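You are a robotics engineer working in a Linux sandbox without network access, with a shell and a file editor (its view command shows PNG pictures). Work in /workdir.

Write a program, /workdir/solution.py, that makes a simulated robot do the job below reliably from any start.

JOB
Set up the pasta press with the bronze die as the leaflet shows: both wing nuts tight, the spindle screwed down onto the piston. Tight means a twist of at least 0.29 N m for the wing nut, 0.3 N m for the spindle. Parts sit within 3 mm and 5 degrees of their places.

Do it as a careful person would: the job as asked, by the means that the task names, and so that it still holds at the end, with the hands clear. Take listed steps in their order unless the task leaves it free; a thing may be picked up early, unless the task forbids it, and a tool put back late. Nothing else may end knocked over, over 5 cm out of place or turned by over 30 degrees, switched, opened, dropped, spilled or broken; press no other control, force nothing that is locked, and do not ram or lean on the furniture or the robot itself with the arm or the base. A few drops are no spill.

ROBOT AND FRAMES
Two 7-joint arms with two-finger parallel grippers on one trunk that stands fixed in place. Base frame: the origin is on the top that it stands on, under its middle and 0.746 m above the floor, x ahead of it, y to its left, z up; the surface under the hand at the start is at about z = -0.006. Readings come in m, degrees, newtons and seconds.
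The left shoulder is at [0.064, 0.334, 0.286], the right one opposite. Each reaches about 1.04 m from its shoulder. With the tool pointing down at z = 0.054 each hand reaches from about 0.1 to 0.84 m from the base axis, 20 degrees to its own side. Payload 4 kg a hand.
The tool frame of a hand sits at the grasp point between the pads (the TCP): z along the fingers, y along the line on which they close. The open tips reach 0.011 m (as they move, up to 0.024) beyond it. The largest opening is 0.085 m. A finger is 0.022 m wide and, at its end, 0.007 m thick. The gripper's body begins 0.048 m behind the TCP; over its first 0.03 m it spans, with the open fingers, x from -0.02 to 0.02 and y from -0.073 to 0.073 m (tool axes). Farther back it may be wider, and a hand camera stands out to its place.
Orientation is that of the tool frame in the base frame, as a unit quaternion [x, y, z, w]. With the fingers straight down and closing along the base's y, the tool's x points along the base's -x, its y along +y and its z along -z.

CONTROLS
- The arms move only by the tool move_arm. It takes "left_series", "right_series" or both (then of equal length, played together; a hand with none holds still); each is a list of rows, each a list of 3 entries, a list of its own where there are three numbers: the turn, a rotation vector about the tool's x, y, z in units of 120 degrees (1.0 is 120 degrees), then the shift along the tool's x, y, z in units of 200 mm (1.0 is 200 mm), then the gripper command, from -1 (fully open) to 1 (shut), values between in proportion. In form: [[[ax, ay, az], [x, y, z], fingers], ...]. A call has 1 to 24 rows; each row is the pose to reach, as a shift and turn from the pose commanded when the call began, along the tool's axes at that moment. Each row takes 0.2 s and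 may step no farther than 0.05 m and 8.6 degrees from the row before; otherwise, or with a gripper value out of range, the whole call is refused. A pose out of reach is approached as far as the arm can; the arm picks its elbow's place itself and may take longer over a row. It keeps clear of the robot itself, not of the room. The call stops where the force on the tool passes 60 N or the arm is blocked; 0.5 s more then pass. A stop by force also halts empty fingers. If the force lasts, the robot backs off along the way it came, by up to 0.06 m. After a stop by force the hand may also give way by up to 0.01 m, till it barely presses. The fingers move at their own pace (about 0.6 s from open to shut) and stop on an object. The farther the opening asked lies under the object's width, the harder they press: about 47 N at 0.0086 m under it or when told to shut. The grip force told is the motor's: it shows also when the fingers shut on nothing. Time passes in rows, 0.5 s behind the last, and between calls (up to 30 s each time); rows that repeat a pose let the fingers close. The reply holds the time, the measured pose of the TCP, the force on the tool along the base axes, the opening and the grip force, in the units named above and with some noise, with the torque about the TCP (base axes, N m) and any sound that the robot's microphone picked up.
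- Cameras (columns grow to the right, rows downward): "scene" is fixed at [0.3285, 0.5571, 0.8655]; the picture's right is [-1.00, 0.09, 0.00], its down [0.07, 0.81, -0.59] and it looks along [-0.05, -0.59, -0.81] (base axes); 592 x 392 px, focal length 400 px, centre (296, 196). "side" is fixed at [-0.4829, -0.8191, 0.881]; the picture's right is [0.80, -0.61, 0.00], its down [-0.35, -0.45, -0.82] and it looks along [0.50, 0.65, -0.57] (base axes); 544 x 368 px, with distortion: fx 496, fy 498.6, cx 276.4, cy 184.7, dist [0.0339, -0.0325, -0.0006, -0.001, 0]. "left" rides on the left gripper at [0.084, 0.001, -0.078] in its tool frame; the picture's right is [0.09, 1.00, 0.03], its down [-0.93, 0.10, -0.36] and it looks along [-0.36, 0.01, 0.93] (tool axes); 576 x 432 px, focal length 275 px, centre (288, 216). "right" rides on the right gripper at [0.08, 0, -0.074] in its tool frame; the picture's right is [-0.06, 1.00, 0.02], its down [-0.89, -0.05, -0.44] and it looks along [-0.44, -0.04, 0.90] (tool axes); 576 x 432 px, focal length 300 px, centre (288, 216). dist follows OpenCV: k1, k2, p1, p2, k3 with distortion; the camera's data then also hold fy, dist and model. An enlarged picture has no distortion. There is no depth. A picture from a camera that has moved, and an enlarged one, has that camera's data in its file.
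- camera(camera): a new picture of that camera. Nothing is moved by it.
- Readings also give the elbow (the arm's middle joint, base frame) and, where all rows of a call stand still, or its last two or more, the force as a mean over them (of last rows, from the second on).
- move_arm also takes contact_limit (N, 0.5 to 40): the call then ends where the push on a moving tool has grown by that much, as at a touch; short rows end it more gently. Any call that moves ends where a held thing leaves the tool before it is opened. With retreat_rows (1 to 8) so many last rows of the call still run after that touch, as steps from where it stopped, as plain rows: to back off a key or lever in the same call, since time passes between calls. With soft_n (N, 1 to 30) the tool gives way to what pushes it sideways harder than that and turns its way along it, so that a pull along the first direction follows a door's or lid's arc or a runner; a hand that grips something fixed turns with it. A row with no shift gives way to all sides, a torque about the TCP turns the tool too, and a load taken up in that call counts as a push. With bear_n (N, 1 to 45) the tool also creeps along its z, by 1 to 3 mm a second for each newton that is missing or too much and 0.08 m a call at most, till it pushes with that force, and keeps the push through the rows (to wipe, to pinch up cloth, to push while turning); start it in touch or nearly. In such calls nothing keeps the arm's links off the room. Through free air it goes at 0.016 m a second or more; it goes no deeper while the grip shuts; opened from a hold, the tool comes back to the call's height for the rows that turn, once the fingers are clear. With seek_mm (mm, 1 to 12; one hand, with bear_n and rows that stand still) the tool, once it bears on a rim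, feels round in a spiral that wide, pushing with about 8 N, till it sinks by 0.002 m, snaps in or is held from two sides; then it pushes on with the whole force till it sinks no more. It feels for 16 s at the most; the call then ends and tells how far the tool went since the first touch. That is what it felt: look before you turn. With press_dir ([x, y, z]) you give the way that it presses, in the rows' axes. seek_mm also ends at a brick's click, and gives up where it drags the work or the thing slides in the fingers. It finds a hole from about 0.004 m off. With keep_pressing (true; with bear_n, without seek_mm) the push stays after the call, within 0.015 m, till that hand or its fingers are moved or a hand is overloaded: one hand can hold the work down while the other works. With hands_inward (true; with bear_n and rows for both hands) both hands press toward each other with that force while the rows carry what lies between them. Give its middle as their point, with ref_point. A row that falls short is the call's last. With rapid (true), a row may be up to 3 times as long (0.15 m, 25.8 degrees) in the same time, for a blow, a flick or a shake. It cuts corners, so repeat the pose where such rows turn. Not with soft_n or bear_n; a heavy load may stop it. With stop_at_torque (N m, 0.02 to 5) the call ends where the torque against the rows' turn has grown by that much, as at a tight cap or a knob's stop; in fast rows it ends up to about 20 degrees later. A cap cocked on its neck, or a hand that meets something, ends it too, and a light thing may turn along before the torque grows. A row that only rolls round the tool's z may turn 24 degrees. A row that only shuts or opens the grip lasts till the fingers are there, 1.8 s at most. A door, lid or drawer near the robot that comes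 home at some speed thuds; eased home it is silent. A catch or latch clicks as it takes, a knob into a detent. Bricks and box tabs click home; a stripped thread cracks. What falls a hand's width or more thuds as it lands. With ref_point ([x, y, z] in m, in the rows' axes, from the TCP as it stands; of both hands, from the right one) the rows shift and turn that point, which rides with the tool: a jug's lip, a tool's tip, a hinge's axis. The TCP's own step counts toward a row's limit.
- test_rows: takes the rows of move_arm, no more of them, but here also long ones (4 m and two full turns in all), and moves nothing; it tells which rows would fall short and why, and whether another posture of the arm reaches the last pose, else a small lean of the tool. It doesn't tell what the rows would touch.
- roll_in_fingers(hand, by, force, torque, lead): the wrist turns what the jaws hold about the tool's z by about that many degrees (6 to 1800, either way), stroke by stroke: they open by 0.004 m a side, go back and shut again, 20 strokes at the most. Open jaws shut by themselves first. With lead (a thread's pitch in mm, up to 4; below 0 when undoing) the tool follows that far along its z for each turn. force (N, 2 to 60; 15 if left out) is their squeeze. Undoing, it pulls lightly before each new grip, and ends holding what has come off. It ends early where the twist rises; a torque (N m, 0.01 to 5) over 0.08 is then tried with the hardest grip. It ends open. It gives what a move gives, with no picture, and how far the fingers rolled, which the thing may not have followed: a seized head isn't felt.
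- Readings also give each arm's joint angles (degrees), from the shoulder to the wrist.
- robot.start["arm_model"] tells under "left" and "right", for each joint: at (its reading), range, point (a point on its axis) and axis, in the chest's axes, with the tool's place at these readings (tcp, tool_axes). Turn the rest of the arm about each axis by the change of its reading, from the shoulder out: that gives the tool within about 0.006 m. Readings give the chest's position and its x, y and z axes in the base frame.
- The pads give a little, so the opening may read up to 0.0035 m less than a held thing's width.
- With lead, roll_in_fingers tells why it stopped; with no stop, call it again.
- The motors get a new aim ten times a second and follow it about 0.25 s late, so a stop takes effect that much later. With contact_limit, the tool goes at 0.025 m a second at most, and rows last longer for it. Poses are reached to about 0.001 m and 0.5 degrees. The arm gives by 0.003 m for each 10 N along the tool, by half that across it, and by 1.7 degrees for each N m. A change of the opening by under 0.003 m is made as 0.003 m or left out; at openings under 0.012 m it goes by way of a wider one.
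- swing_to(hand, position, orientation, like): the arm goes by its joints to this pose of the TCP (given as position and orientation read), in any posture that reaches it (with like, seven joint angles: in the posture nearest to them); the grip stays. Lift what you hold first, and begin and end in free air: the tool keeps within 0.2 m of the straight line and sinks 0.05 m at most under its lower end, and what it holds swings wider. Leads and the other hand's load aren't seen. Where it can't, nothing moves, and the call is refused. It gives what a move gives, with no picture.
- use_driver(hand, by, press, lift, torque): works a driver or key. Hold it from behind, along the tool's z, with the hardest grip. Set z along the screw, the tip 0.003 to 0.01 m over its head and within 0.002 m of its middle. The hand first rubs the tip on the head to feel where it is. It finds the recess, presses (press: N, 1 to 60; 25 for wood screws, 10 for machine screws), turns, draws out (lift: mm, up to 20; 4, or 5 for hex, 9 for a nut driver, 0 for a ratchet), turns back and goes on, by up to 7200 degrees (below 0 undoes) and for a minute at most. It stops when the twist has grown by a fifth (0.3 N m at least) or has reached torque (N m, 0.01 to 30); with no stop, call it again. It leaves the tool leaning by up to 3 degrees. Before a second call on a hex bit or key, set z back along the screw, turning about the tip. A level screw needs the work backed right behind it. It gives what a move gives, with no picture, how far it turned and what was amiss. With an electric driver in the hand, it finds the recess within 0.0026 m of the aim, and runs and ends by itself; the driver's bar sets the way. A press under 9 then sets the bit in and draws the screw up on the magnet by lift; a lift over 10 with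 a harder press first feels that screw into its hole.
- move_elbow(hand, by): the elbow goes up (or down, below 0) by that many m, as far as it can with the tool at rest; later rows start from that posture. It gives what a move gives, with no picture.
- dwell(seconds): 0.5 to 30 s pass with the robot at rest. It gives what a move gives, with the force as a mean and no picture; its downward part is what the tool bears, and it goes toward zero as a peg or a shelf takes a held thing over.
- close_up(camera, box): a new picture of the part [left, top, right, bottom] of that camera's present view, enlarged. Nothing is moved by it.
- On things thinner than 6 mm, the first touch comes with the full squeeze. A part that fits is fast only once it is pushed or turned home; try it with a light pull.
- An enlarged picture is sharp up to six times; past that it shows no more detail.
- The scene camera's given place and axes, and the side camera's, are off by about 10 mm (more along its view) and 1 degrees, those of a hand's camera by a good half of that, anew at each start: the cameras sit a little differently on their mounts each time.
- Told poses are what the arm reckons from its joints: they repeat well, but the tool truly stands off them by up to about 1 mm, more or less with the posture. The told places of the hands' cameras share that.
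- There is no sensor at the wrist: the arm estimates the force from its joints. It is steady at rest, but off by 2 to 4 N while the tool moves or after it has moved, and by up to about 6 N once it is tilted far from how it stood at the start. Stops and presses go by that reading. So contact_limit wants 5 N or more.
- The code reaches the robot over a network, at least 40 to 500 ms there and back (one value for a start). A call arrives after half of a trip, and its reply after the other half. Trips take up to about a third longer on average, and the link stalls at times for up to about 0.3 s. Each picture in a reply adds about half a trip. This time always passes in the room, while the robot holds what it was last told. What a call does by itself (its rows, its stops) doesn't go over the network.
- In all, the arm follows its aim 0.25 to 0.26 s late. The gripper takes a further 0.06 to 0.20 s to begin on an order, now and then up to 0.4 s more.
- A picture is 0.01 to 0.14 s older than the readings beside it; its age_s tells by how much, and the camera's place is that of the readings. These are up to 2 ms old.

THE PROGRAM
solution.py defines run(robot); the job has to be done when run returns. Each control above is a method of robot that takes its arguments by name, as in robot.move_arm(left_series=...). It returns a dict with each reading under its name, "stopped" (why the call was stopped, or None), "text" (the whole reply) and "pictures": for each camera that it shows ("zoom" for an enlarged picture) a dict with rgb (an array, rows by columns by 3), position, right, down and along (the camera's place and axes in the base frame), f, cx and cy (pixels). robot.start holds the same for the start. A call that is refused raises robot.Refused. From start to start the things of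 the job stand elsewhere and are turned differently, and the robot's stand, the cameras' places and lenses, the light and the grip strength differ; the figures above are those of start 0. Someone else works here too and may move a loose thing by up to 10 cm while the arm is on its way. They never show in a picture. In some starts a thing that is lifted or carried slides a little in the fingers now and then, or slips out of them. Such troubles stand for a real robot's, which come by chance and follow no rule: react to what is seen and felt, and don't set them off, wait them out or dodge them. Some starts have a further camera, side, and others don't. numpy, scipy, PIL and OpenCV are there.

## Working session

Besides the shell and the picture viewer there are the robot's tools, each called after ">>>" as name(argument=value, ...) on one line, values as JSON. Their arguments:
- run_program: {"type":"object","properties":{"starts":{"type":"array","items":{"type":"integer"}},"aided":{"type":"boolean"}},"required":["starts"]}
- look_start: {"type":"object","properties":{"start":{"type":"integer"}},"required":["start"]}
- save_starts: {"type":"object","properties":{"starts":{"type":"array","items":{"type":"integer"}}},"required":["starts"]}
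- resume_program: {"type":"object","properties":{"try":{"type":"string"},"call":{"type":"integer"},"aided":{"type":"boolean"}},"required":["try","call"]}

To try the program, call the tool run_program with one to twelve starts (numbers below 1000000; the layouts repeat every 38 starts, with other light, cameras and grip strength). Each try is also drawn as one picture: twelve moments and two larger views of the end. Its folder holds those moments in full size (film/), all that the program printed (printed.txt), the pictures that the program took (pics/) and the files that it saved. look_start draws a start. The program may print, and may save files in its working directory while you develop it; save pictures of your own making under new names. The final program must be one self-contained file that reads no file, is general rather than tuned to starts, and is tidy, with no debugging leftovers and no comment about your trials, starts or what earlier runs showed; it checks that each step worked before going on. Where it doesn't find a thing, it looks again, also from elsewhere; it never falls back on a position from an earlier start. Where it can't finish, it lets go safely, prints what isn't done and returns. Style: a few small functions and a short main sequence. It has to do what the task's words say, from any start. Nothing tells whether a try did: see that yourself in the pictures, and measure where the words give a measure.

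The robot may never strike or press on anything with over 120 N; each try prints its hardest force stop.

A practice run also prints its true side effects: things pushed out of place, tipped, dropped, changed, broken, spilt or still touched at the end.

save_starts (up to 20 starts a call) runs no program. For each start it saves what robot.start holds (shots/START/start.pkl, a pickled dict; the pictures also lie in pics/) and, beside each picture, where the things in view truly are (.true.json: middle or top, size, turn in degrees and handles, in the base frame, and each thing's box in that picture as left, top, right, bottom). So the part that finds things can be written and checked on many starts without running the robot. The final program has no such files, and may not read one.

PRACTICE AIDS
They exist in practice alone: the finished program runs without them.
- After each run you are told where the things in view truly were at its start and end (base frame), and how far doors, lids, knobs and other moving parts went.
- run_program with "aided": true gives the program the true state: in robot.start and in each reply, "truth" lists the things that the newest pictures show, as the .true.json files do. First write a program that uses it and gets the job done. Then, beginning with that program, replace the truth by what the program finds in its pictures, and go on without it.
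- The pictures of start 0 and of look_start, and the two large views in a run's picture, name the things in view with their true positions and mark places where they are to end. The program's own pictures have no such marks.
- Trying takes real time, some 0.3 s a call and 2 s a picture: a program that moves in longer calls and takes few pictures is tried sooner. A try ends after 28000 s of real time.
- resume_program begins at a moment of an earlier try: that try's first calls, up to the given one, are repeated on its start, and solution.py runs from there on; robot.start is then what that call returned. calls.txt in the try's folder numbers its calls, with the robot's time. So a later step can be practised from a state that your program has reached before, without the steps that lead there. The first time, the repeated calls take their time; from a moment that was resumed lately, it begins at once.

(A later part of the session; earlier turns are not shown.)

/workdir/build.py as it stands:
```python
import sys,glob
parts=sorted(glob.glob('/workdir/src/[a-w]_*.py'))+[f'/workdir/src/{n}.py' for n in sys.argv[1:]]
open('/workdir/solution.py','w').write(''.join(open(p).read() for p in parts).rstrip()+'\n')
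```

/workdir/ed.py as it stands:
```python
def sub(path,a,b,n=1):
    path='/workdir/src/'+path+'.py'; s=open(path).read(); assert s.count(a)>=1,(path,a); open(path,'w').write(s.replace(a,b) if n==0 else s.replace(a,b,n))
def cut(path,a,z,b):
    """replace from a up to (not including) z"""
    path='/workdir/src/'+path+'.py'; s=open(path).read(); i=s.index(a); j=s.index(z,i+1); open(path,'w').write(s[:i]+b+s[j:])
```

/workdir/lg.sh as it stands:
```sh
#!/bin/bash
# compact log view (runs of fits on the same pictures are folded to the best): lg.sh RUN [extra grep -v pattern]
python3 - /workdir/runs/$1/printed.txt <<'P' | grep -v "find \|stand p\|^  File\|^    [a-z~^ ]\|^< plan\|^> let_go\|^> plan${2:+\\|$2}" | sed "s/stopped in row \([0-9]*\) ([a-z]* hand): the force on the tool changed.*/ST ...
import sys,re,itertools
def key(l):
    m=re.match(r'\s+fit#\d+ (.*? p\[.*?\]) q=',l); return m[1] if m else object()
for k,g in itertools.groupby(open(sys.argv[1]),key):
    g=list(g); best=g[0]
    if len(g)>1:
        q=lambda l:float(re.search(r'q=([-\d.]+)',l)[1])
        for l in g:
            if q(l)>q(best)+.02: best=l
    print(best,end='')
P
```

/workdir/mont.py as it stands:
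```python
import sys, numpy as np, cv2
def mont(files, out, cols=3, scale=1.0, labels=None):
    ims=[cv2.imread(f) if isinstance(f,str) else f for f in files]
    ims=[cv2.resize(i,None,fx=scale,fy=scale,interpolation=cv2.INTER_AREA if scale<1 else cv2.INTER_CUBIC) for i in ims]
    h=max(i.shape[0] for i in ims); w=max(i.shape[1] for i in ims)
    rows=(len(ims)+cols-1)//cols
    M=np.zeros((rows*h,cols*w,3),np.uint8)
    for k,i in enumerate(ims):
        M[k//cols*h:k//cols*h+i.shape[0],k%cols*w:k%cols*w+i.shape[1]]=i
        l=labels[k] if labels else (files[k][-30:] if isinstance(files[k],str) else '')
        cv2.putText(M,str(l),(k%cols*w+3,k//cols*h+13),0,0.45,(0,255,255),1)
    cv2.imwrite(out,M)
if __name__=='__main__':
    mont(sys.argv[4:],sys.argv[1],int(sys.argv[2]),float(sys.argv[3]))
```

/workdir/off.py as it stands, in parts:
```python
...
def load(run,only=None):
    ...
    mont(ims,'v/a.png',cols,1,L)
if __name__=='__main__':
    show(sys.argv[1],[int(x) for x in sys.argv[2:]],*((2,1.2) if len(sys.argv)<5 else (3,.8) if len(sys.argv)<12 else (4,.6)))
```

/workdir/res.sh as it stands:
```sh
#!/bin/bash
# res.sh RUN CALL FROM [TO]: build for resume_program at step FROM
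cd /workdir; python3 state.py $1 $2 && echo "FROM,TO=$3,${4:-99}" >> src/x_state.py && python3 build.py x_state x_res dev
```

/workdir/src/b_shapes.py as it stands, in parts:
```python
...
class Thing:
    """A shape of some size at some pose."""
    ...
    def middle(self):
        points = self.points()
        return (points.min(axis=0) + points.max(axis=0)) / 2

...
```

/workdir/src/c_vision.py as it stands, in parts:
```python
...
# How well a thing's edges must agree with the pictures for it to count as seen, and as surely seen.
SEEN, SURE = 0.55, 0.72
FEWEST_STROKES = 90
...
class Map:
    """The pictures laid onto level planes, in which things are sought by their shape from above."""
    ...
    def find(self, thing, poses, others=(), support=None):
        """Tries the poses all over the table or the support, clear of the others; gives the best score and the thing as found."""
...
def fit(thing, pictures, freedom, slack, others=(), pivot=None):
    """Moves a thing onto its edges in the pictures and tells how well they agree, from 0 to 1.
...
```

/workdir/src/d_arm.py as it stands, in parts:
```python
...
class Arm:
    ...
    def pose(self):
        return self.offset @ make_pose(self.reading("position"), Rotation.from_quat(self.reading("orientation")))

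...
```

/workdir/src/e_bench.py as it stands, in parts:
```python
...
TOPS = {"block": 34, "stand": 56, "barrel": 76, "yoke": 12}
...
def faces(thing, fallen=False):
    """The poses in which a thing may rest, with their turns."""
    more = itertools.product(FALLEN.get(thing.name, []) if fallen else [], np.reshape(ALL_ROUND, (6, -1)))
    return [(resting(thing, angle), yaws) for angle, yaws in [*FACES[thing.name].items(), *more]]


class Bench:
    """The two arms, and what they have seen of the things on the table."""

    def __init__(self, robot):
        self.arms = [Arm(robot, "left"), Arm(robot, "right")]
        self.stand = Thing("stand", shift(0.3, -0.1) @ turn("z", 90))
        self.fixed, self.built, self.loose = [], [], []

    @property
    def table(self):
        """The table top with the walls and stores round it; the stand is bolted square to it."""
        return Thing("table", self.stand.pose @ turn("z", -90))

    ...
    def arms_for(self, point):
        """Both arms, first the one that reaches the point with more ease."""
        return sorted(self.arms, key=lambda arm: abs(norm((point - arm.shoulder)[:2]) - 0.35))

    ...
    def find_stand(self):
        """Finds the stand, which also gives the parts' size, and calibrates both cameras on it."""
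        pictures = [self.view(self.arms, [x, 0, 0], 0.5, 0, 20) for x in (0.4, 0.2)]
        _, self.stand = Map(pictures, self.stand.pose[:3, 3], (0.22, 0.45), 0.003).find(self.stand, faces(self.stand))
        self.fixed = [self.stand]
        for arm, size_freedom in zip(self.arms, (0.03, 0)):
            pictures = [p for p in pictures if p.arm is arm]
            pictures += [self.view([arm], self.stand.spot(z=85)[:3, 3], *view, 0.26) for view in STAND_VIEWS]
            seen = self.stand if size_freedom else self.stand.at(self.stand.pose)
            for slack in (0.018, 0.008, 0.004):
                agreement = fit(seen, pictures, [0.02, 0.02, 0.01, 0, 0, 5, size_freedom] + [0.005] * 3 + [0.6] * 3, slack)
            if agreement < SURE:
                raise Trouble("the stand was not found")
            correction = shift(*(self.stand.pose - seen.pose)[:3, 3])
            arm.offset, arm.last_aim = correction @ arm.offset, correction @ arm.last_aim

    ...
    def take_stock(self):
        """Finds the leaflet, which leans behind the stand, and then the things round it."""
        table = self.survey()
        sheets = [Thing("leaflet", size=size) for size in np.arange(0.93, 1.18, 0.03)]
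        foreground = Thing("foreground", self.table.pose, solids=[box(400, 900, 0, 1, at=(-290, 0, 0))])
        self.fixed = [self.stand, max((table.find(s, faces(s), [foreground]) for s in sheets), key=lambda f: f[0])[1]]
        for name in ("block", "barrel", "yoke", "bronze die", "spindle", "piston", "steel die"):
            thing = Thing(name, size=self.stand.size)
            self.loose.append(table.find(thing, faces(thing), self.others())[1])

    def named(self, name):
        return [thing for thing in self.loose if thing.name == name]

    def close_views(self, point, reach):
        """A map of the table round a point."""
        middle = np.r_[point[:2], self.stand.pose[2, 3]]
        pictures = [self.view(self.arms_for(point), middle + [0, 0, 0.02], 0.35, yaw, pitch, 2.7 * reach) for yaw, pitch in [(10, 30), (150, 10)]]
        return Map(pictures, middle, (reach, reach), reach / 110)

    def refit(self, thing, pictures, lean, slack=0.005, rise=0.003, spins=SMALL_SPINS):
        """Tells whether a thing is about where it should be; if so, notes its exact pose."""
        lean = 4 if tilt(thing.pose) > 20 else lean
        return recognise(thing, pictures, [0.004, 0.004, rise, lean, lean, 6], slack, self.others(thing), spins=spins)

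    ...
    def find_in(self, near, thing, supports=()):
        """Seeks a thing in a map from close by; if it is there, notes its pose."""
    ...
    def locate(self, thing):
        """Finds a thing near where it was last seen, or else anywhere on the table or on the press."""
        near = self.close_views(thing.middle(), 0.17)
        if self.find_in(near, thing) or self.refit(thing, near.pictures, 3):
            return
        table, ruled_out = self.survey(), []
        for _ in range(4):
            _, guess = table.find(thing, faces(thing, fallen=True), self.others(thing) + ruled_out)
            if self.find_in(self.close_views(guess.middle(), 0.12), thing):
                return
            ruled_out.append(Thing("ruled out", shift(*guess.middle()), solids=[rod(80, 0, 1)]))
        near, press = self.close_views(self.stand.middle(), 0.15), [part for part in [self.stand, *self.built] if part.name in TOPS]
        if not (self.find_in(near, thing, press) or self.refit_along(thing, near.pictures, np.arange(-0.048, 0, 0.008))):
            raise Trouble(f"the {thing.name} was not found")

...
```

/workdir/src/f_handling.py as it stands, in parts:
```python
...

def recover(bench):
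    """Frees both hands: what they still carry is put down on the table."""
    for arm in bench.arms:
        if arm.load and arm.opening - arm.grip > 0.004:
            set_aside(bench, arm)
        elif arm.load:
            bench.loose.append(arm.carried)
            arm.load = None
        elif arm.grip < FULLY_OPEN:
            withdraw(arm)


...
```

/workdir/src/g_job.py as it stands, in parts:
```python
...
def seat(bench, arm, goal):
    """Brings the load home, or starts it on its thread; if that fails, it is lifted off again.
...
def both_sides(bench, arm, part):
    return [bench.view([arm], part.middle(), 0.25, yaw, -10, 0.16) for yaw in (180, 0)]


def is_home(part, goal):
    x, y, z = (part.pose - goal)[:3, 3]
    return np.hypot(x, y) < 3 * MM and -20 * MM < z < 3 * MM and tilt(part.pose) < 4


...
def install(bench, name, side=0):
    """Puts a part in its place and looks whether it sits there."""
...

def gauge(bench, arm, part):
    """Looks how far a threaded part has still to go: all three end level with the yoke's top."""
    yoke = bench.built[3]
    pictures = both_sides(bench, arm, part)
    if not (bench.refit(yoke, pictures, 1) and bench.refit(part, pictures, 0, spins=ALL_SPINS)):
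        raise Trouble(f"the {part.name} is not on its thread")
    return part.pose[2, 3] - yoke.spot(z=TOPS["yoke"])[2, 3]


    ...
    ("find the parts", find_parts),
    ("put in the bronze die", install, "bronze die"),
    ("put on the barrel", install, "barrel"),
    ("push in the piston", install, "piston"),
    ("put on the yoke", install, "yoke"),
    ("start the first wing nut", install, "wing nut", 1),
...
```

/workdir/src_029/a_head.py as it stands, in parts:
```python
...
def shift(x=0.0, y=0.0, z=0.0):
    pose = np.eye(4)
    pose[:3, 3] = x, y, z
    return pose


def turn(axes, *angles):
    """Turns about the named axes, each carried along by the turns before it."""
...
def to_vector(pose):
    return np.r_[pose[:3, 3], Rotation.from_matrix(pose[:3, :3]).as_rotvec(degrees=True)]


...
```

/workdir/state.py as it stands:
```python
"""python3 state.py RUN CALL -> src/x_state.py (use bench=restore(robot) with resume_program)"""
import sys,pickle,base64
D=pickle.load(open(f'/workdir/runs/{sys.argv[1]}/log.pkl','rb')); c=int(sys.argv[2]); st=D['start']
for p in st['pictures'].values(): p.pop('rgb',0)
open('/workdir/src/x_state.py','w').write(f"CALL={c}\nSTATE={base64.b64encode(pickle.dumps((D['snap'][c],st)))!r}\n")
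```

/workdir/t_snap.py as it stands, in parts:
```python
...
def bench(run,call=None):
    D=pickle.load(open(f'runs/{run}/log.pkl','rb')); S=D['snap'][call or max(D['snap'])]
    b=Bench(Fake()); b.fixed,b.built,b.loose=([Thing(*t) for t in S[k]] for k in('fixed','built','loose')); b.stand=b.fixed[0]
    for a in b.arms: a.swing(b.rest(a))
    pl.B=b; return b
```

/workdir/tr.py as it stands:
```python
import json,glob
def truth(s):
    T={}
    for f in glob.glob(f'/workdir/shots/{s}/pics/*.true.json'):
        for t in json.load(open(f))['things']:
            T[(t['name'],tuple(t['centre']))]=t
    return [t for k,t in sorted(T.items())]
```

```bash
cd /workdir && export OMP_NUM_THREADS=1 && cat > t_stand.py <<'E'
from off import *
from multiprocessing import Pool
def one(run):
    arms,P=load(run,only=range(9)); P=P[:9]
    if not load.fits or load.fits[0]['pics']!=list(range(9)): return run+' skip'
    a=P[0].arm; out=run
    for sizes in ([1.0],(0.94,0.97,1.0,1.03,1.06)):
        a.camera_error=np.eye(4); m=Map(P[:2],np.array([.3,-.1,-.005*(len(sizes)>1)]),(0.22,0.45),0.003)
        sc,st=max((m.find(Thing('stand',size=s),faces(Thing('stand'))) for s in sizes),key=lambda f:f[0]); s0=st.size; p0=st.pose
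        qs=[fit(st,P,[0.02,0.02,0.01,0,0,5,.03]+[0.005]*3+[0.6]*3,sl) for sl in (0.018,0.008,0.004)]
        out+=f" | {sc:.2f} s{s0:.2f}->{st.size:.3f} dyaw{to_vector(inv(p0)@st.pose)[5]:.0f} q"+' '.join(f'{q:.2f}' for q in qs)
    return out
if __name__=='__main__':
    for r in Pool(2).imap(one,sys.argv[1:]): print(r,flush=True)
E
timeout 570 python3 t_stand.py $(ls runs | grep "^04[013]_\|^032_")
```

```text
032_start12 | 0.43 s1.00->0.934 dyaw-1 q0.62 0.82 0.82 | 0.53 s0.94->0.934 dyaw-1 q0.82 0.82 0.82
032_start13 | 0.51 s1.00->0.953 dyaw2 q0.80 0.80 0.80 | 0.68 s0.94->0.953 dyaw2 q0.80 0.80 0.80
032_start14 | 0.63 s1.00->0.943 dyaw-1 q0.81 0.81 0.81 | 0.64 s0.97->0.943 dyaw-1 q0.81 0.81 0.81
032_start15 | 0.67 s1.00->0.971 dyaw-1 q0.82 0.82 0.82 | 0.66 s1.00->0.971 dyaw-1 q0.82 0.82 0.82
032_start16 | 0.64 s1.00->0.946 dyaw1 q0.81 0.81 0.81 | 0.64 s1.00->0.946 dyaw1 q0.81 0.81 0.81
032_start17 | 0.66 s1.00->1.010 dyaw-1 q0.80 0.80 0.80 | 0.68 s1.00->1.010 dyaw-1 q0.80 0.80 0.80
032_start18 | 0.65 s1.00->0.955 dyaw0 q0.60 0.80 0.80 | 0.63 s1.00->0.955 dyaw0 q0.60 0.80 0.80
032_start19 | 0.61 s1.00->0.953 dyaw1 q0.80 0.80 0.80 | 0.62 s1.00->0.953 dyaw1 q0.80 0.80 0.80
040_start0 | 0.53 s1.00->0.953 dyaw0 q0.79 0.79 0.79 | 0.72 s0.94->0.953 dyaw0 q0.79 0.79 0.79
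040_start1 | 0.68 s1.00->1.016 dyaw0 q0.82 0.82 0.82 | 0.71 s1.03->1.016 dyaw0 q0.82 0.82 0.82
040_start13 | 0.53 s1.00->0.952 dyaw2 q0.80 0.80 0.80 | 0.67 s0.94->0.952 dyaw2 q0.80 0.80 0.80
040_start14 | 0.63 s1.00->0.944 dyaw-1 q0.81 0.81 0.81 | 0.66 s0.97->0.944 dyaw-1 q0.81 0.81 0.81
040_start15 | 0.65 s1.00->0.972 dyaw-1 q0.82 0.82 0.82 | 0.65 s1.00->0.973 dyaw-1 q0.82 0.82 0.82
040_start2 | 0.53 s1.00->1.001 dyaw2 q0.75 0.75 0.75 | 0.57 s1.03->1.001 dyaw2 q0.75 0.75 0.75
040_start4 | 0.60 s1.00->1.010 dyaw-1 q0.80 0.80 0.80 | 0.63 s1.06->1.010 dyaw-1 q0.80 0.80 0.80
040_start6 | 0.58 s1.00->1.018 dyaw1 q0.82 0.82 0.82 | 0.68 s1.06->1.018 dyaw1 q0.82 0.82 0.82
041_start39 | 0.52 s1.00->1.017 dyaw4 q0.42 0.46 0.46 | 0.60 s1.03->1.022 dyaw0 q0.84 0.84 0.84
041_start41 | 0.53 s1.00->0.937 dyaw-1 q0.62 0.83 0.83 | 0.69 s0.94->0.937 dyaw-1 q0.83 0.83 0.83
041_start43 | 0.59 s1.00->0.981 dyaw0 q0.80 0.80 0.80 | 0.59 s1.00->0.981 dyaw0 q0.80 0.80 0.80
041_start45 | 0.63 s1.00->0.941 dyaw0 q0.78 0.78 0.78 | 0.68 s0.97->0.941 dyaw0 q0.78 0.78 0.78
041_start46 | 0.61 s1.00->1.024 dyaw0 q0.83 0.83 0.83 | 0.69 s1.03->1.024 dyaw0 q0.83 0.83 0.83
041_start47 | 0.51 s1.00->0.939 dyaw1 q0.42 0.48 0.72 | 0.58 s0.97->0.930 dyaw1 q0.78 0.78 0.78
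041_start48 | 0.54 s1.00->0.975 dyaw1 q0.78 0.83 0.83 | 0.65 s0.97->0.975 dyaw1 q0.83 0.83 0.83
041_start53 | 0.59 s1.00->0.971 dyaw-1 q0.77 0.78 0.78 | 0.65 s0.97->0.971 dyaw-1 q0.78 0.78 0.78
043_start43 | 0.62 s1.00->0.982 dyaw0 q0.80 0.80 0.80 | 0.62 s1.00->0.982 dyaw0 q0.80 0.80 0.80
043_start45 | 0.63 s1.00->0.941 dyaw0 q0.79 0.79 0.79 | 0.70 s0.97->0.941 dyaw0 q0.79 0.79 0.79
043_start46 | 0.58 s1.00->1.025 dyaw0 q0.83 0.83 0.83 | 0.69 s1.03->1.025 dyaw0 q0.83 0.83 0.83
043_start47 | 0.51 s1.00->0.969 dyaw1 q0.41 0.45 0.54 | 0.59 s0.97->0.932 dyaw1 q0.72 0.77 0.77
043_start48 | 0.54 s1.00->0.975 dyaw1 q0.71 0.83 0.83 | 0.65 s0.97->0.975 dyaw1 q0.83 0.83 0.83
043_start49 | 0.66 s1.00->1.000 dyaw1 q0.79 0.79 0.79 | 0.67 s1.00->1.000 dyaw1 q0.79 0.79 0.79
043_start50 | 0.52 s1.00->0.935 dyaw-1 q0.58 0.82 0.82 | 0.61 s0.94->0.935 dyaw-1 q0.82 0.82 0.82
043_start53 | 0.61 s1.00->0.971 dyaw-1 q0.77 0.78 0.78 | 0.63 s1.00->0.971 dyaw-1 q0.78 0.78 0.78
```

```bash
cd /workdir && export OMP_NUM_THREADS=1 && python3 - <<'E'
from ed import *
sub('c_vision','SEEN, SURE = 0.55, 0.72','SEEN, SURE = 0.55, 0.68')
e='e_bench'
sub(e,'''class Bench:
''','''def find_sized(plan_view, name, sizes, others=()):
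    """The best find of a thing whose size is not known."""
    things = [Thing(name, size=size) for size in sizes]
    return max((plan_view.find(thing, faces(thing), others) for thing in things), key=lambda find: find[0])[1]


class Bench:
''')
sub(e,'''        _, self.stand = Map(pictures, self.stand.pose[:3, 3], (0.22, 0.45), 0.003).find(self.stand, faces(self.stand))
''','''        self.stand = find_sized(Map(pictures, self.stand.pose[:3, 3], (0.22, 0.45), 0.003), "stand", np.arange(0.94, 1.07, 0.03))
''')
sub(e,'shift(0.3, -0.1) @ turn("z", 90)','shift(0.3, -0.1, -0.006) @ turn("z", 90)')
sub(e,'''        sheets = [Thing("leaflet", size=size) for size in np.arange(0.93, 1.18, 0.03)]
''','')
sub(e,'''max((table.find(s, faces(s), [foreground]) for s in sheets), key=lambda f: f[0])[1]]''','''find_sized(table, "leaflet", np.arange(0.93, 1.18, 0.03), [foreground])]''')
sub(e,'''        near, press = self.close_views(self.stand.middle(), 0.15), [part for part in [self.stand, *self.built] if part.name in TOPS]
''','''        if any(self.find_in(self.close_views(block.middle(), 0.14), thing) for block in self.named("block")):
            return
        near, press = self.close_views(self.stand.middle(), 0.15), [part for part in [self.stand, *self.built] if part.name in TOPS]
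''')
sub(e,'or else anywhere on the table or on the press.','or else anywhere on the table, the block or the press.')
g='g_job'
sub(g,'''def gauge(bench''','''def stack(bench, *names):
    """Installs those of the parts that are not in place yet, one on the other."""
    for name in names[len(bench.built):]:
        install(bench, name)


def review(bench):
    """Counts the topmost part as loose again if a mishap has knocked it out of its seat."""
    exposed = all(norm((thing.middle() - bench.stand.middle())[:2]) > 0.06 for thing in bench.loose)
    if exposed and bench.built and bench.built[-1].name in ("bronze die", "barrel"):
        part = bench.built[-1]
        goal, pictures = part.pose, both_sides(bench, bench.arms_for(part.middle())[0], part)
        if not (bench.refit(part, pictures, 3) and is_home(part, goal)):
            bench.loose.append(bench.built.pop())


def gauge(bench''')
cut(g,'    ("put in the bronze die", install','    ("put on the yoke"','''    ("put in the bronze die", stack, "bronze die"),
    ("put on the barrel", stack, "bronze die", "barrel"),
    ("push in the piston", stack, "bronze die", "barrel", "piston"),
''')
sub(g,'''                recover(bench)
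                for thing in bench.loose:
                    if thing.name in arguments:
                        bench.locate(thing)
''','''                recover(bench)
                for thing in bench.loose:
                    if thing.name in arguments:
                        bench.locate(thing)
                review(bench)
''')
E
grep -n "stand = Thing" src/e_bench.py
```

```text
56:        self.stand = Thing("stand", shift(0.3, -0.1, -0.006) @ turn("z", 90))
```

```bash
cd /workdir && export OMP_NUM_THREADS=1 && python3 - <<'E'
from ed import *
sub('g_job','''            bench.loose.append(bench.built.pop())
''','''            bench.loose.append(bench.built.pop())
            bench.locate(part)
''')
E
python3 build.py dev && python3 -c "import solution" && (timeout 560 python3 pl.py 0 | cut -c1-220)
```

```text
0/0 15s br:r0 | ba:l0 | pi:l0 | yo:r0w42 | wi:l0 | wi:l0 | sp:r30 ->43,3 l0
0/1 17s br:r0 | ba:l0 | pi:l0 | yo:l0w45 | wi:r5 ->28,27 r0 | wi:r5 ->28,27 r0 | sp:r0
0/2 27s br:r0 | ba:r0 | pi:l0 | yo:r5w44 ->45,0 l0w44 | wi:r0 | wi:r0 | sp:l30 ->24,-23 l0
0/3 40s br:r5 ->42,4 l0 | ba:l0 | pi:l0 | yo:l0w41 | wi:r0 | wi:r0 | sp:r24 ->41,-0T86 l30 ->41,6 l0
0/4 19s br:l0 | ba:r0 (fly 22 stand unreach 4) | pi:r0 | yo:l0w44 | wi:r0 | wi:r0 | sp:l0
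0/5 15s br:r0 | ba:l0 | pi:l0 | yo:r0w43 | wi:r0 | wi:r0 | sp:r30 ->14,15 r0
0/6 28s br:r0 | ba:l0 | pi:l10 ->41,5 l0 | yo:l0w31 | wi:r0 | wi:r0 | sp:l0
0/7 17s br:r0 | ba:(fly 6 trunk unreach 0) r0 | pi:l0 | yo:l0w41 | wi:l0 | wi:r0 | sp:r30 ->45,0 r0
0/8 31s br:l0 | ba:l0 | pi:r0 | yo:r0w45 | wi:l10 ->37,-19 r0 | wi:l10 ->37,-19 r0 | sp:r30 ->40,2 l0
0/9 23s br:l0 | ba:l0 | pi:r0 | yo:r0w41 | wi:r0 | wi:r0 | sp:l30 ->43,1 l0
0/10 21s br:r0 | ba:l15 ->46,7 l0 | pi:l0 | yo:l0w43 | wi:r0 | wi:r0 | sp:r30 ->46,9 l0
0/11 35s br:r5 ->26,29 r0 | ba:r0 | pi:l0 | yo:l0w44 | wi:r0 | wi:r0 | sp:l0 ->18,-20T86 l30 ->25,-20 l0
0/12 17s br:r0 | ba:r0 | pi:r0 | yo:l0w41 | wi:r0 | wi:r5 ->30,15 r0 | sp:r30 ->30,15 r0
0/13 15s br:r0 (fly 14 stand unreach 2) | ba:r0 | pi:l0 | yo:r0w42 | wi:r0 | wi:r0 | sp:l30 ->47,0 l0
0/14 15s br:r0 | ba:l0 | pi:r0 | yo:l0w42 | wi:l0 | wi:r0 | sp:(fly 22 wing nut unreach 1) r30 ->42,0 r0
0/15 30s br:r0 | ba:l0 | pi:l0 | yo:l0w43 | wi:r0 | wi:r0 | sp:r6 ->23,32T86 r30 ->28,27 r0
0/16 15s br:r0 | ba:l0 | pi:r0 | yo:r0w42 | wi:r0 | wi:r0 | sp:r30 ->43,1 r0
0/17 21s br:l0 | ba:r0 | pi:l0 | yo:l10w30 ->28,27 r0w44 | wi:r0 | wi:r0 | sp:r30 ->28,27 r0
0/18 40s br:l0 | ba:r0 | pi:r0 | yo:l0w42 | wi:l0 | wi:r0 | sp:r14 ->41,-1T86 l30 ->45,3 l0
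0/19 36s br:r0 | ba:l15 ->42,-1 r0 | pi:l0 | yo:l0w42 | wi:r0 | wi:r0 | sp:r4 ->21,-10T86 l30 ->21,-16 l0
```

```bash
cd /workdir && grep "^> install\|^Trouble" runs/043_start46/printed.txt | head -12 | cut -c1-120; grep "^> install\|^Trouble\|^> recover" runs/043_start47/printed.txt | head -14 | cut -c1-120; cat src/x_res.py
```

```text
> install c143 t158 r264  bronze die
> install c182 t237 r315  barrel
Trouble: the left arm stopped: stopped in row 4 (left hand): the held thing left the tool; the commanded pose is now the
> install c206 t269 r345  barrel
Trouble: the left arm stopped: stopped in row 5 (left hand): the held thing left the tool; the commanded pose is now the
> install c227 t297 r372  barrel
> install c260 t337 r413  piston
> install c300 t395 r472  yoke
Trouble: the right arm stopped: stopped in row 5 (right hand): the held thing left the tool; the commanded pose is now t
> install c321 t422 r496  yoke
Trouble: the right arm stopped: stopped in row 6 (right hand): the held thing left the tool; the commanded pose is now t
> install c345 t452 r523  yoke
Trouble: the stand was not found
> recover c42 t38 r39 
> install c176 t190 r277  bronze die
Trouble: the left arm stopped: stopped in row 7 (left hand): the held thing left the tool; the commanded pose is now the
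> recover c193 t234 r300 
> install c203 t248 r311  bronze die
> install c243 t309 r375  barrel
Trouble: the left arm stopped: stopped in row 3 (left hand): the held thing left the tool; the commanded pose is now the
> recover c257 t327 r393 
> install c323 t402 r500  barrel
Trouble: the barrel cannot be gripped
> recover c339 t429 r555 
> install c356 t473 r608  barrel
Trouble: the barrel cannot be gripped
def run(robot):
    bench=restore(robot); steps=STEPS[FROM:TO]
    while steps and attempt(robot, bench, *steps[0][1:]): steps.pop(0)
    attempt(robot, bench, stand_clear)
    print([s[0] for s in steps])
```

```bash
cd /workdir && ./res.sh 043_start47 323 2 3
```

```text
(no output)
```

>>> resume_program(try="043_start47", call=323, aided=true)

```text
start 47: the program ran to its end; ended at 740 s after 185 calls; force stops 0; side effects: none; picture: runs/052_start47/film.png
truly, at the start (base frame, m): bronze die middle [0.411, 0.272, 0.002], turned -133.0 degrees; loaded barrel middle [0.404, 0.023, 0.031], turned -114.0 degrees; piston middle [0.264, 0.312, 0.012], turned 36.0 degrees; yoke middle [0.164, 0.021, 0.01], turned 40.0 degrees; wing nut middle [0.345, -0.265, 0.038], turned -10.0 degrees; wing nut middle [0.338, -0.305, 0.038], turned -26.0 degrees; spindle middle [0.237, -0.325, 0.006], turned -134.0 degrees; leaflet middle [0.578, 0.075, 0.127], turned -96.0 degrees; flour bag middle [0.604, -0.418, 0.097]; steel ribbon die middle [0.337, 0.18, 0.002], turned -132.0 degrees; parts block middle [0.372, -0.246, 0.015], turned -103.0 degrees
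truly, at the end (base frame, m): bronze die middle [0.279, 0.012, 0.05], turned -161.0 degrees; loaded barrel middle [0.279, 0.011, 0.083], turned -17.0 degrees; piston middle [0.264, 0.312, 0.012], turned 36.0 degrees; yoke middle [0.164, 0.021, 0.01], turned 40.0 degrees; wing nut middle [0.345, -0.265, 0.038], turned -10.0 degrees; wing nut middle [0.338, -0.305, 0.038], turned -26.0 degrees; spindle middle [0.237, -0.325, 0.006], turned -134.0 degrees; flour bag middle [0.604, -0.418, 0.097]; parts block middle [0.372, -0.246, 0.015], turned -103.0 degrees; flour bag middle [0.675, -0.587, 0.097]
```

```bash
cd /workdir && ./lg.sh 052_start47 | grep -v "fit#" | head -60; ./lg.sh 052_start47 | grep "fit#" | head -40
```

```text
> install c323 t0 r237 barrel
> pick c333 t432 r272 barrel[512.2 618.7 24.0 y-78.7 t92.5] grasp left w71 [17.4 23.6 35.4 y143.6 t90.0]
Trouble: the barrel is no longer where it was
> recover c342 t460 r282 
> install c372 t512 r340 barrel
> pick c383 t527 r381 barrel[511.8 618.9 22.9 y-77.8 t92.2] grasp left w71 [10.6 27.4 35.4 y158.9 t90.0]
 c394 t561 l cl [479.6 594.3 45.6 y102.7 t143.9] F[1.7, -2.0, 0.4] T[0.25, 0.4, 0.14] w85.3 g0.0 
> put_down c397 t564 r400 [420.0 -34.6 23.7 y-179.7 t92.0]
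 c405 t579 l cl [405.6 2.0 47.9 y1.0 t150.4] F[-0.8, -1.4, -2.2] T[0.43, 0.14, 0.16] w70.4 g56.0 STOP8
< let_go barrel[420.3 -34.5 24.1 y-179.7 t91.9]
> pick c426 t596 r474 barrel[423.8 -34.3 23.5 y179.9 t92.1] grasp left w50 [2.3 9.4 48.7 y-103.8 t125.0]
 c434 t633 l cl [421.4 15.6 32.2 y89.4 t143.0] F[0.6, 1.1, 2.9] T[0.17, 0.28, -0.31] w62.0 g0.0 
> put_down c437 t636 r489 [420.0 0.0 -4.8 y163.8 t0.0]
 c443 t645 l cl [414.4 -9.4 45.3 y60.3 t124.7] F[-0.4, -4.3, -1.4] T[0.03, 0.22, 0.15] w51.2 g63.0 STOP8
< let_go barrel[420.2 -0.7 -4.5 y163.9 t0.2]
> pick c453 t661 r513 barrel[420.2 -0.7 -4.5 y163.9 t0.2] grasp right w52 [-0.0 -0.0 73.0 y-120.0 t180.0]
 c462 t673 r cl [420.9 -0.7 68.1 y43.8 t179.8] F[-0.6, -0.9, 1.4] T[0.14, -0.3, 0.1] w64.0 g0.1 
> seat c465 t676 r526 [279.8 11.8 47.4 y179.3 t0.0]
 c473 t685 r cl [280.1 12.1 125.3 y59.3 t179.7] F[-0.9, -0.5, -3.9] T[0.14, -0.29, 0.19] w51.2 g52.8 STOP10
 c474 t690 r {'bear_n': 12} [280.7 13.0 125.1 y59.2 t179.7] F[-1.6, -0.5, 6.9] T[-0.19, -0.2, 0.13] w51.2 g52.9 
 c475 t692 r {'bear_n': 6} [280.2 12.1 125.1 y59.3 t179.7] F[1.7, 2.1, 0.4] T[0.03, -0.16, 0.11] w51.2 g52.7 
 c476 t698 r {'bear_n': 12} [280.4 12.5 125.1 y59.3 t179.6] F[2.7, -0.9, 6.9] T[0.19, 0.13, 0.0] w51.2 g52.9 
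 c477 t699 r {'bear_n': 6} [279.9 11.8 125.1 y59.3 t179.7] F[1.0, -0.5, 1.2] T[0.23, -0.14, 0.0] w51.2 g52.7 
 c478 t705 r {'bear_n': 12} [280.5 12.2 125.1 y59.2 t179.7] F[-0.5, 0.0, 5.9] T[-0.22, -0.17, -0.07] w51.2 g53.0 
 c479 t706 r {'bear_n': 6} [280.1 11.7 125.1 y59.3 t179.7] F[-0.2, 0.9, 1.1] T[-0.21, -0.25, 0.12] w51.2 g53.2 
< seat False
> seat c482 t709 r565 [279.8 11.8 47.4 y179.3 t0.0]
 c490 t717 r cl [280.2 12.1 125.2 y59.3 t179.6] F[1.0, 0.3, -5.7] T[-0.02, -0.03, 0.12] w51.2 g52.6 STOP13
< seat True
< let_go barrel[278.8 11.5 48.1 y179.3 t0.2]
[]
BUILT bronze die [-0. 0. 50.9] 0.4
BUILT barrel [-0.6 0.6 56.3] 0.2
END c508 t740 r590 cpu107 mem159
 fit#0 barrel p[0] q=0.70 [511.8 618.8 23.6 y-78.6 t91.8] moved [-0.4 0.1 -0.4]
 fit#9 barrel p[1] q=0.69 [511.8 618.3 23.7 y-78.6 t91.9] moved [ 0. -0.5 0.1]
 fit#18 barrel p[2, 3] q=0.61 [511.8 618.7 22.8 y-78.6 t92.1] moved [ 0.6 0.9 -1. ]
 fit#36 barrel p[4] q=0.31 [489.7 580.5 23.4 y-169.7 t91.2] moved [-0.6 -0.3 -0.3]
 fit#46 barrel p[2, 3] q=0.27 [465.8 640.6 27.5 y24.8 t98.7] moved [-2.1 3. 2.6]
 fit#54 barrel p[5] q=0.20 [468.8 639.9 22.5 y22.7 t89.8] moved [ 0.9 2.3 -1.2]
 fit#63 barrel p[2, 3] q=0.31 [482.6 578.9 22.1 y174.1 t90.0] moved [-2. -1.9 -1.7]
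 fit#75 barrel p[6] q=0.25 [478.4 579.4 24.1 y175.2 t92.5] moved [-6.1 -1.4 0.3]
 fit#81 barrel p[2, 3] q=0.21 [464.8 624.7 23.0 y-1.9 t92.1] moved [-2.3 -1.8 -0.7]
 fit#90 barrel p[7] q=0.16 [465.4 623.5 25.0 y-2.0 t93.9] moved [-1.7 -3. 1.3]
 fit#101 barrel p[2, 3] q=0.38 [430.7 601.1 23.6 y101.5 t89.6] moved [-0.5 0.7 2.9]
 fit#108 barrel p[8] q=0.49 [433.7 601.0 23.4 y102.6 t90.4] moved [ 2.6 0.7 -0.3]
 fit#117 barrel p[2, 3] q=0.30 [475.5 608.2 -5.3 y0.0 t0.0] moved [-0.3 0.7 -0.4]
 fit#118 barrel p[9] q=0.25 [477.9 608.5 -5.3 y0.0 t0.0] moved [ 2.1 0.9 -0.5]
 fit#119 bronze die p[10, 11] q=0.95 [279.8 11.8 42.6 y-30.7 t0.4] moved [ 0.1 -0.1 -0.3]
 fit#122 barrel p[12] q=0.69 [511.8 618.9 23.1 y-78.2 t91.6] moved [0. 0.1 0.3]
 fit#138 barrel p[13] q=0.71 [512.0 618.3 23.7 y-78.0 t91.7] moved [ 0.2 -0.6 3.6]
 fit#140 barrel p[14] q=0.73 [511.3 618.6 63.0 y-77.8 t91.9] moved [-0.8 0.1 0.2]
 fit#149 barrel p[15] q=0.75 [420.9 -34.9 48.0 y-179.5 t92.0] moved [ 0.5 -0. -0.6]
 fit#158 barrel p[16] q=0.73 [420.0 -34.2 28.8 y-179.6 t92.0] moved [-0.4 -0.1 0.4]
 fit#167 barrel p[17, 18] q=0.55 [407.1 10.2 24.4 y82.5 t94.2] moved [4.2 1. 0.7]
 fit#176 barrel p[19] q=0.59 [407.2 10.1 25.3 y82.7 t94.7] moved [4.3 0.9 1.5]
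 fit#185 barrel p[17, 18] q=0.50 [469.7 10.1 22.8 y-89.1 t91.9] moved [-0.4 -5.3 -0.9]
 fit#194 barrel p[20] q=0.30 [471.4 13.7 25.8 y-84.3 t94.7] moved [ 1.2 -1.7 2.1]
 fit#203 barrel p[17, 18] q=0.53 [424.2 -34.5 24.0 y-179.6 t91.8] moved [ 0.8 -0.8 0.3]
 fit#212 barrel p[21] q=0.80 [423.8 -34.4 23.5 y-179.6 t92.1] moved [ 0.4 -0.6 -0.2]
 fit#221 barrel p[17, 18] q=0.24 [429.2 50.2 27.2 y-4.0 t98.7] moved [-5.6 0.9 3.5]
 fit#230 barrel p[22] q=0.37 [433.6 51.6 26.5 y-5.7 t95.3] moved [-1.1 2.3 2.7]
 fit#239 barrel p[17, 18] q=0.52 [424.3 -34.5 24.0 y-179.4 t91.9] moved [1.4 0.6 0.3]
 fit#248 barrel p[23] q=0.80 [423.9 -34.3 23.5 y-179.6 t92.1] moved [ 1. 0.7 -0.2]
 fit#257 barrel p[17, 18] q=0.30 [423.9 51.9 26.6 y0.0 t95.9] moved [-1. 2.4 2.8]
 fit#266 barrel p[24] q=0.39 [423.9 52.0 26.5 y-0.5 t96.6] moved [-1.1 2.5 2.8]
 fit#275 barrel p[17, 18] q=0.28 [437.1 4.5 -3.7 y0.0 t0.0] moved [-0.2 -1.1 1.1]
 fit#276 barrel p[25] q=0.27 [437.4 4.2 -4.4 y0.0 t0.0] moved [ 0.1 -1.3 0.4]
 fit#277 barrel p[26] q=0.85 [422.8 -34.2 23.7 y180.0 t92.0] moved [-1. 0.2 0.2]
 fit#286 barrel p[27] q=0.88 [422.7 -34.0 24.1 y179.8 t92.2] moved [-0.1 0.2 0.5]
 fit#295 barrel p[28] q=0.88 [421.7 -34.2 64.1 y179.4 t92.2] moved [-0.5 -0.3 0.4]
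 fit#298 barrel p[29] q=0.90 [420.7 0.1 19.5 y163.9 t0.4] moved [ 1. 0.5 -0.3]
 fit#301 barrel p[30] q=0.89 [419.7 -0.2 0.0 y164.0 t0.2] moved [ 0.2 -0.6 0.1]
 fit#304 barrel p[31] q=0.92 [419.8 -0.3 -4.6 y163.9 t0.2] moved [-0.4 0.4 -0.1]
```

View /workdir/runs/052_start47/film.png

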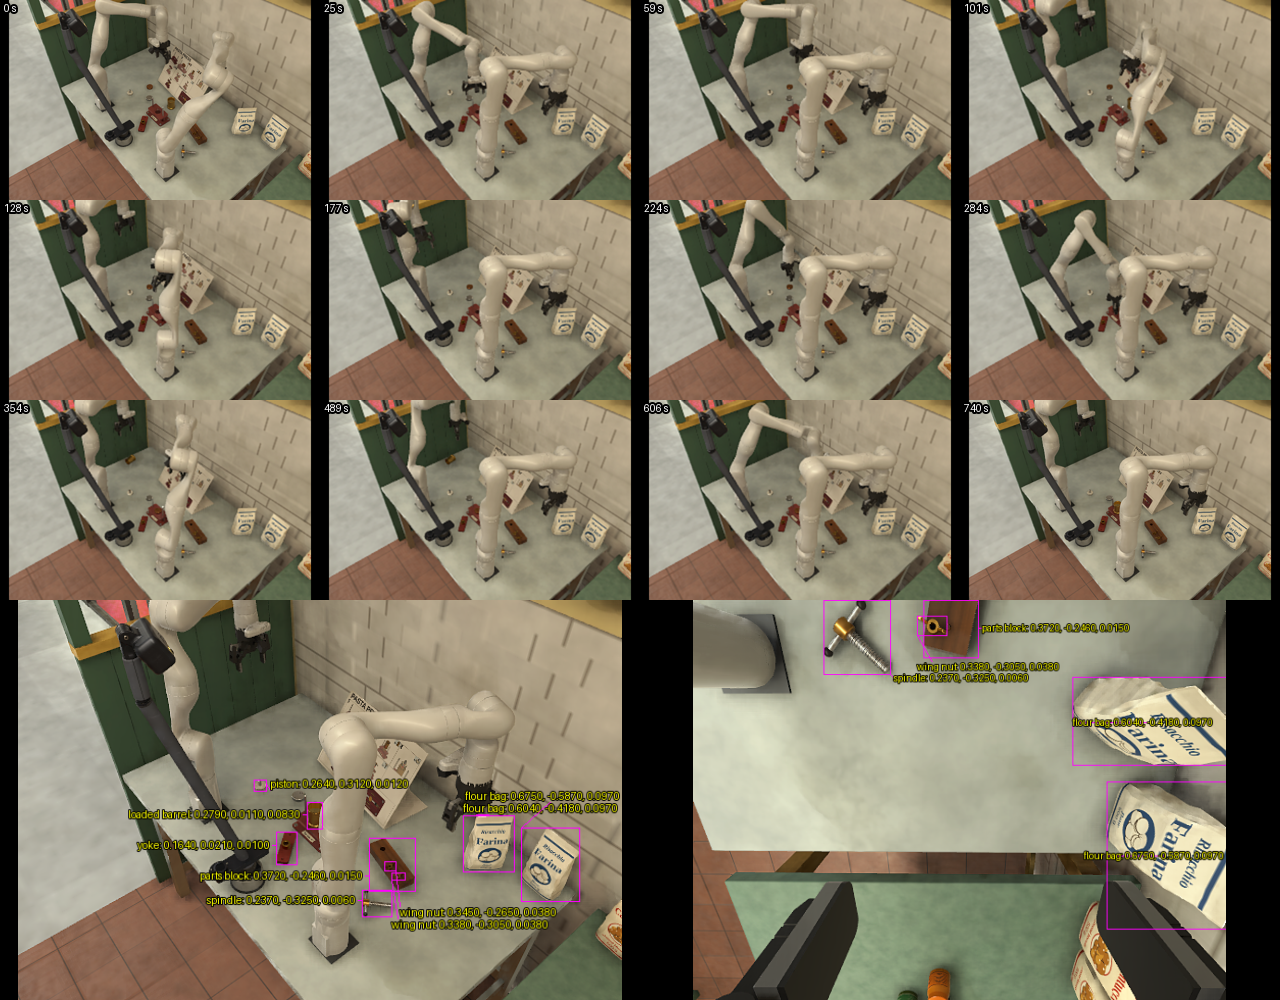

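```bash
cd /workdir && cat > src/x_wing.py <<'E'


_holds=holds
def holds(bench,thing):
    h=_holds(bench,thing)
    return h[::-1] if h[-1] is ONE_WING and len(bench.built)==4 else h
E
python3 build.py x_wing dev && python3 -c "import solution"
```

```text
(no output)
```

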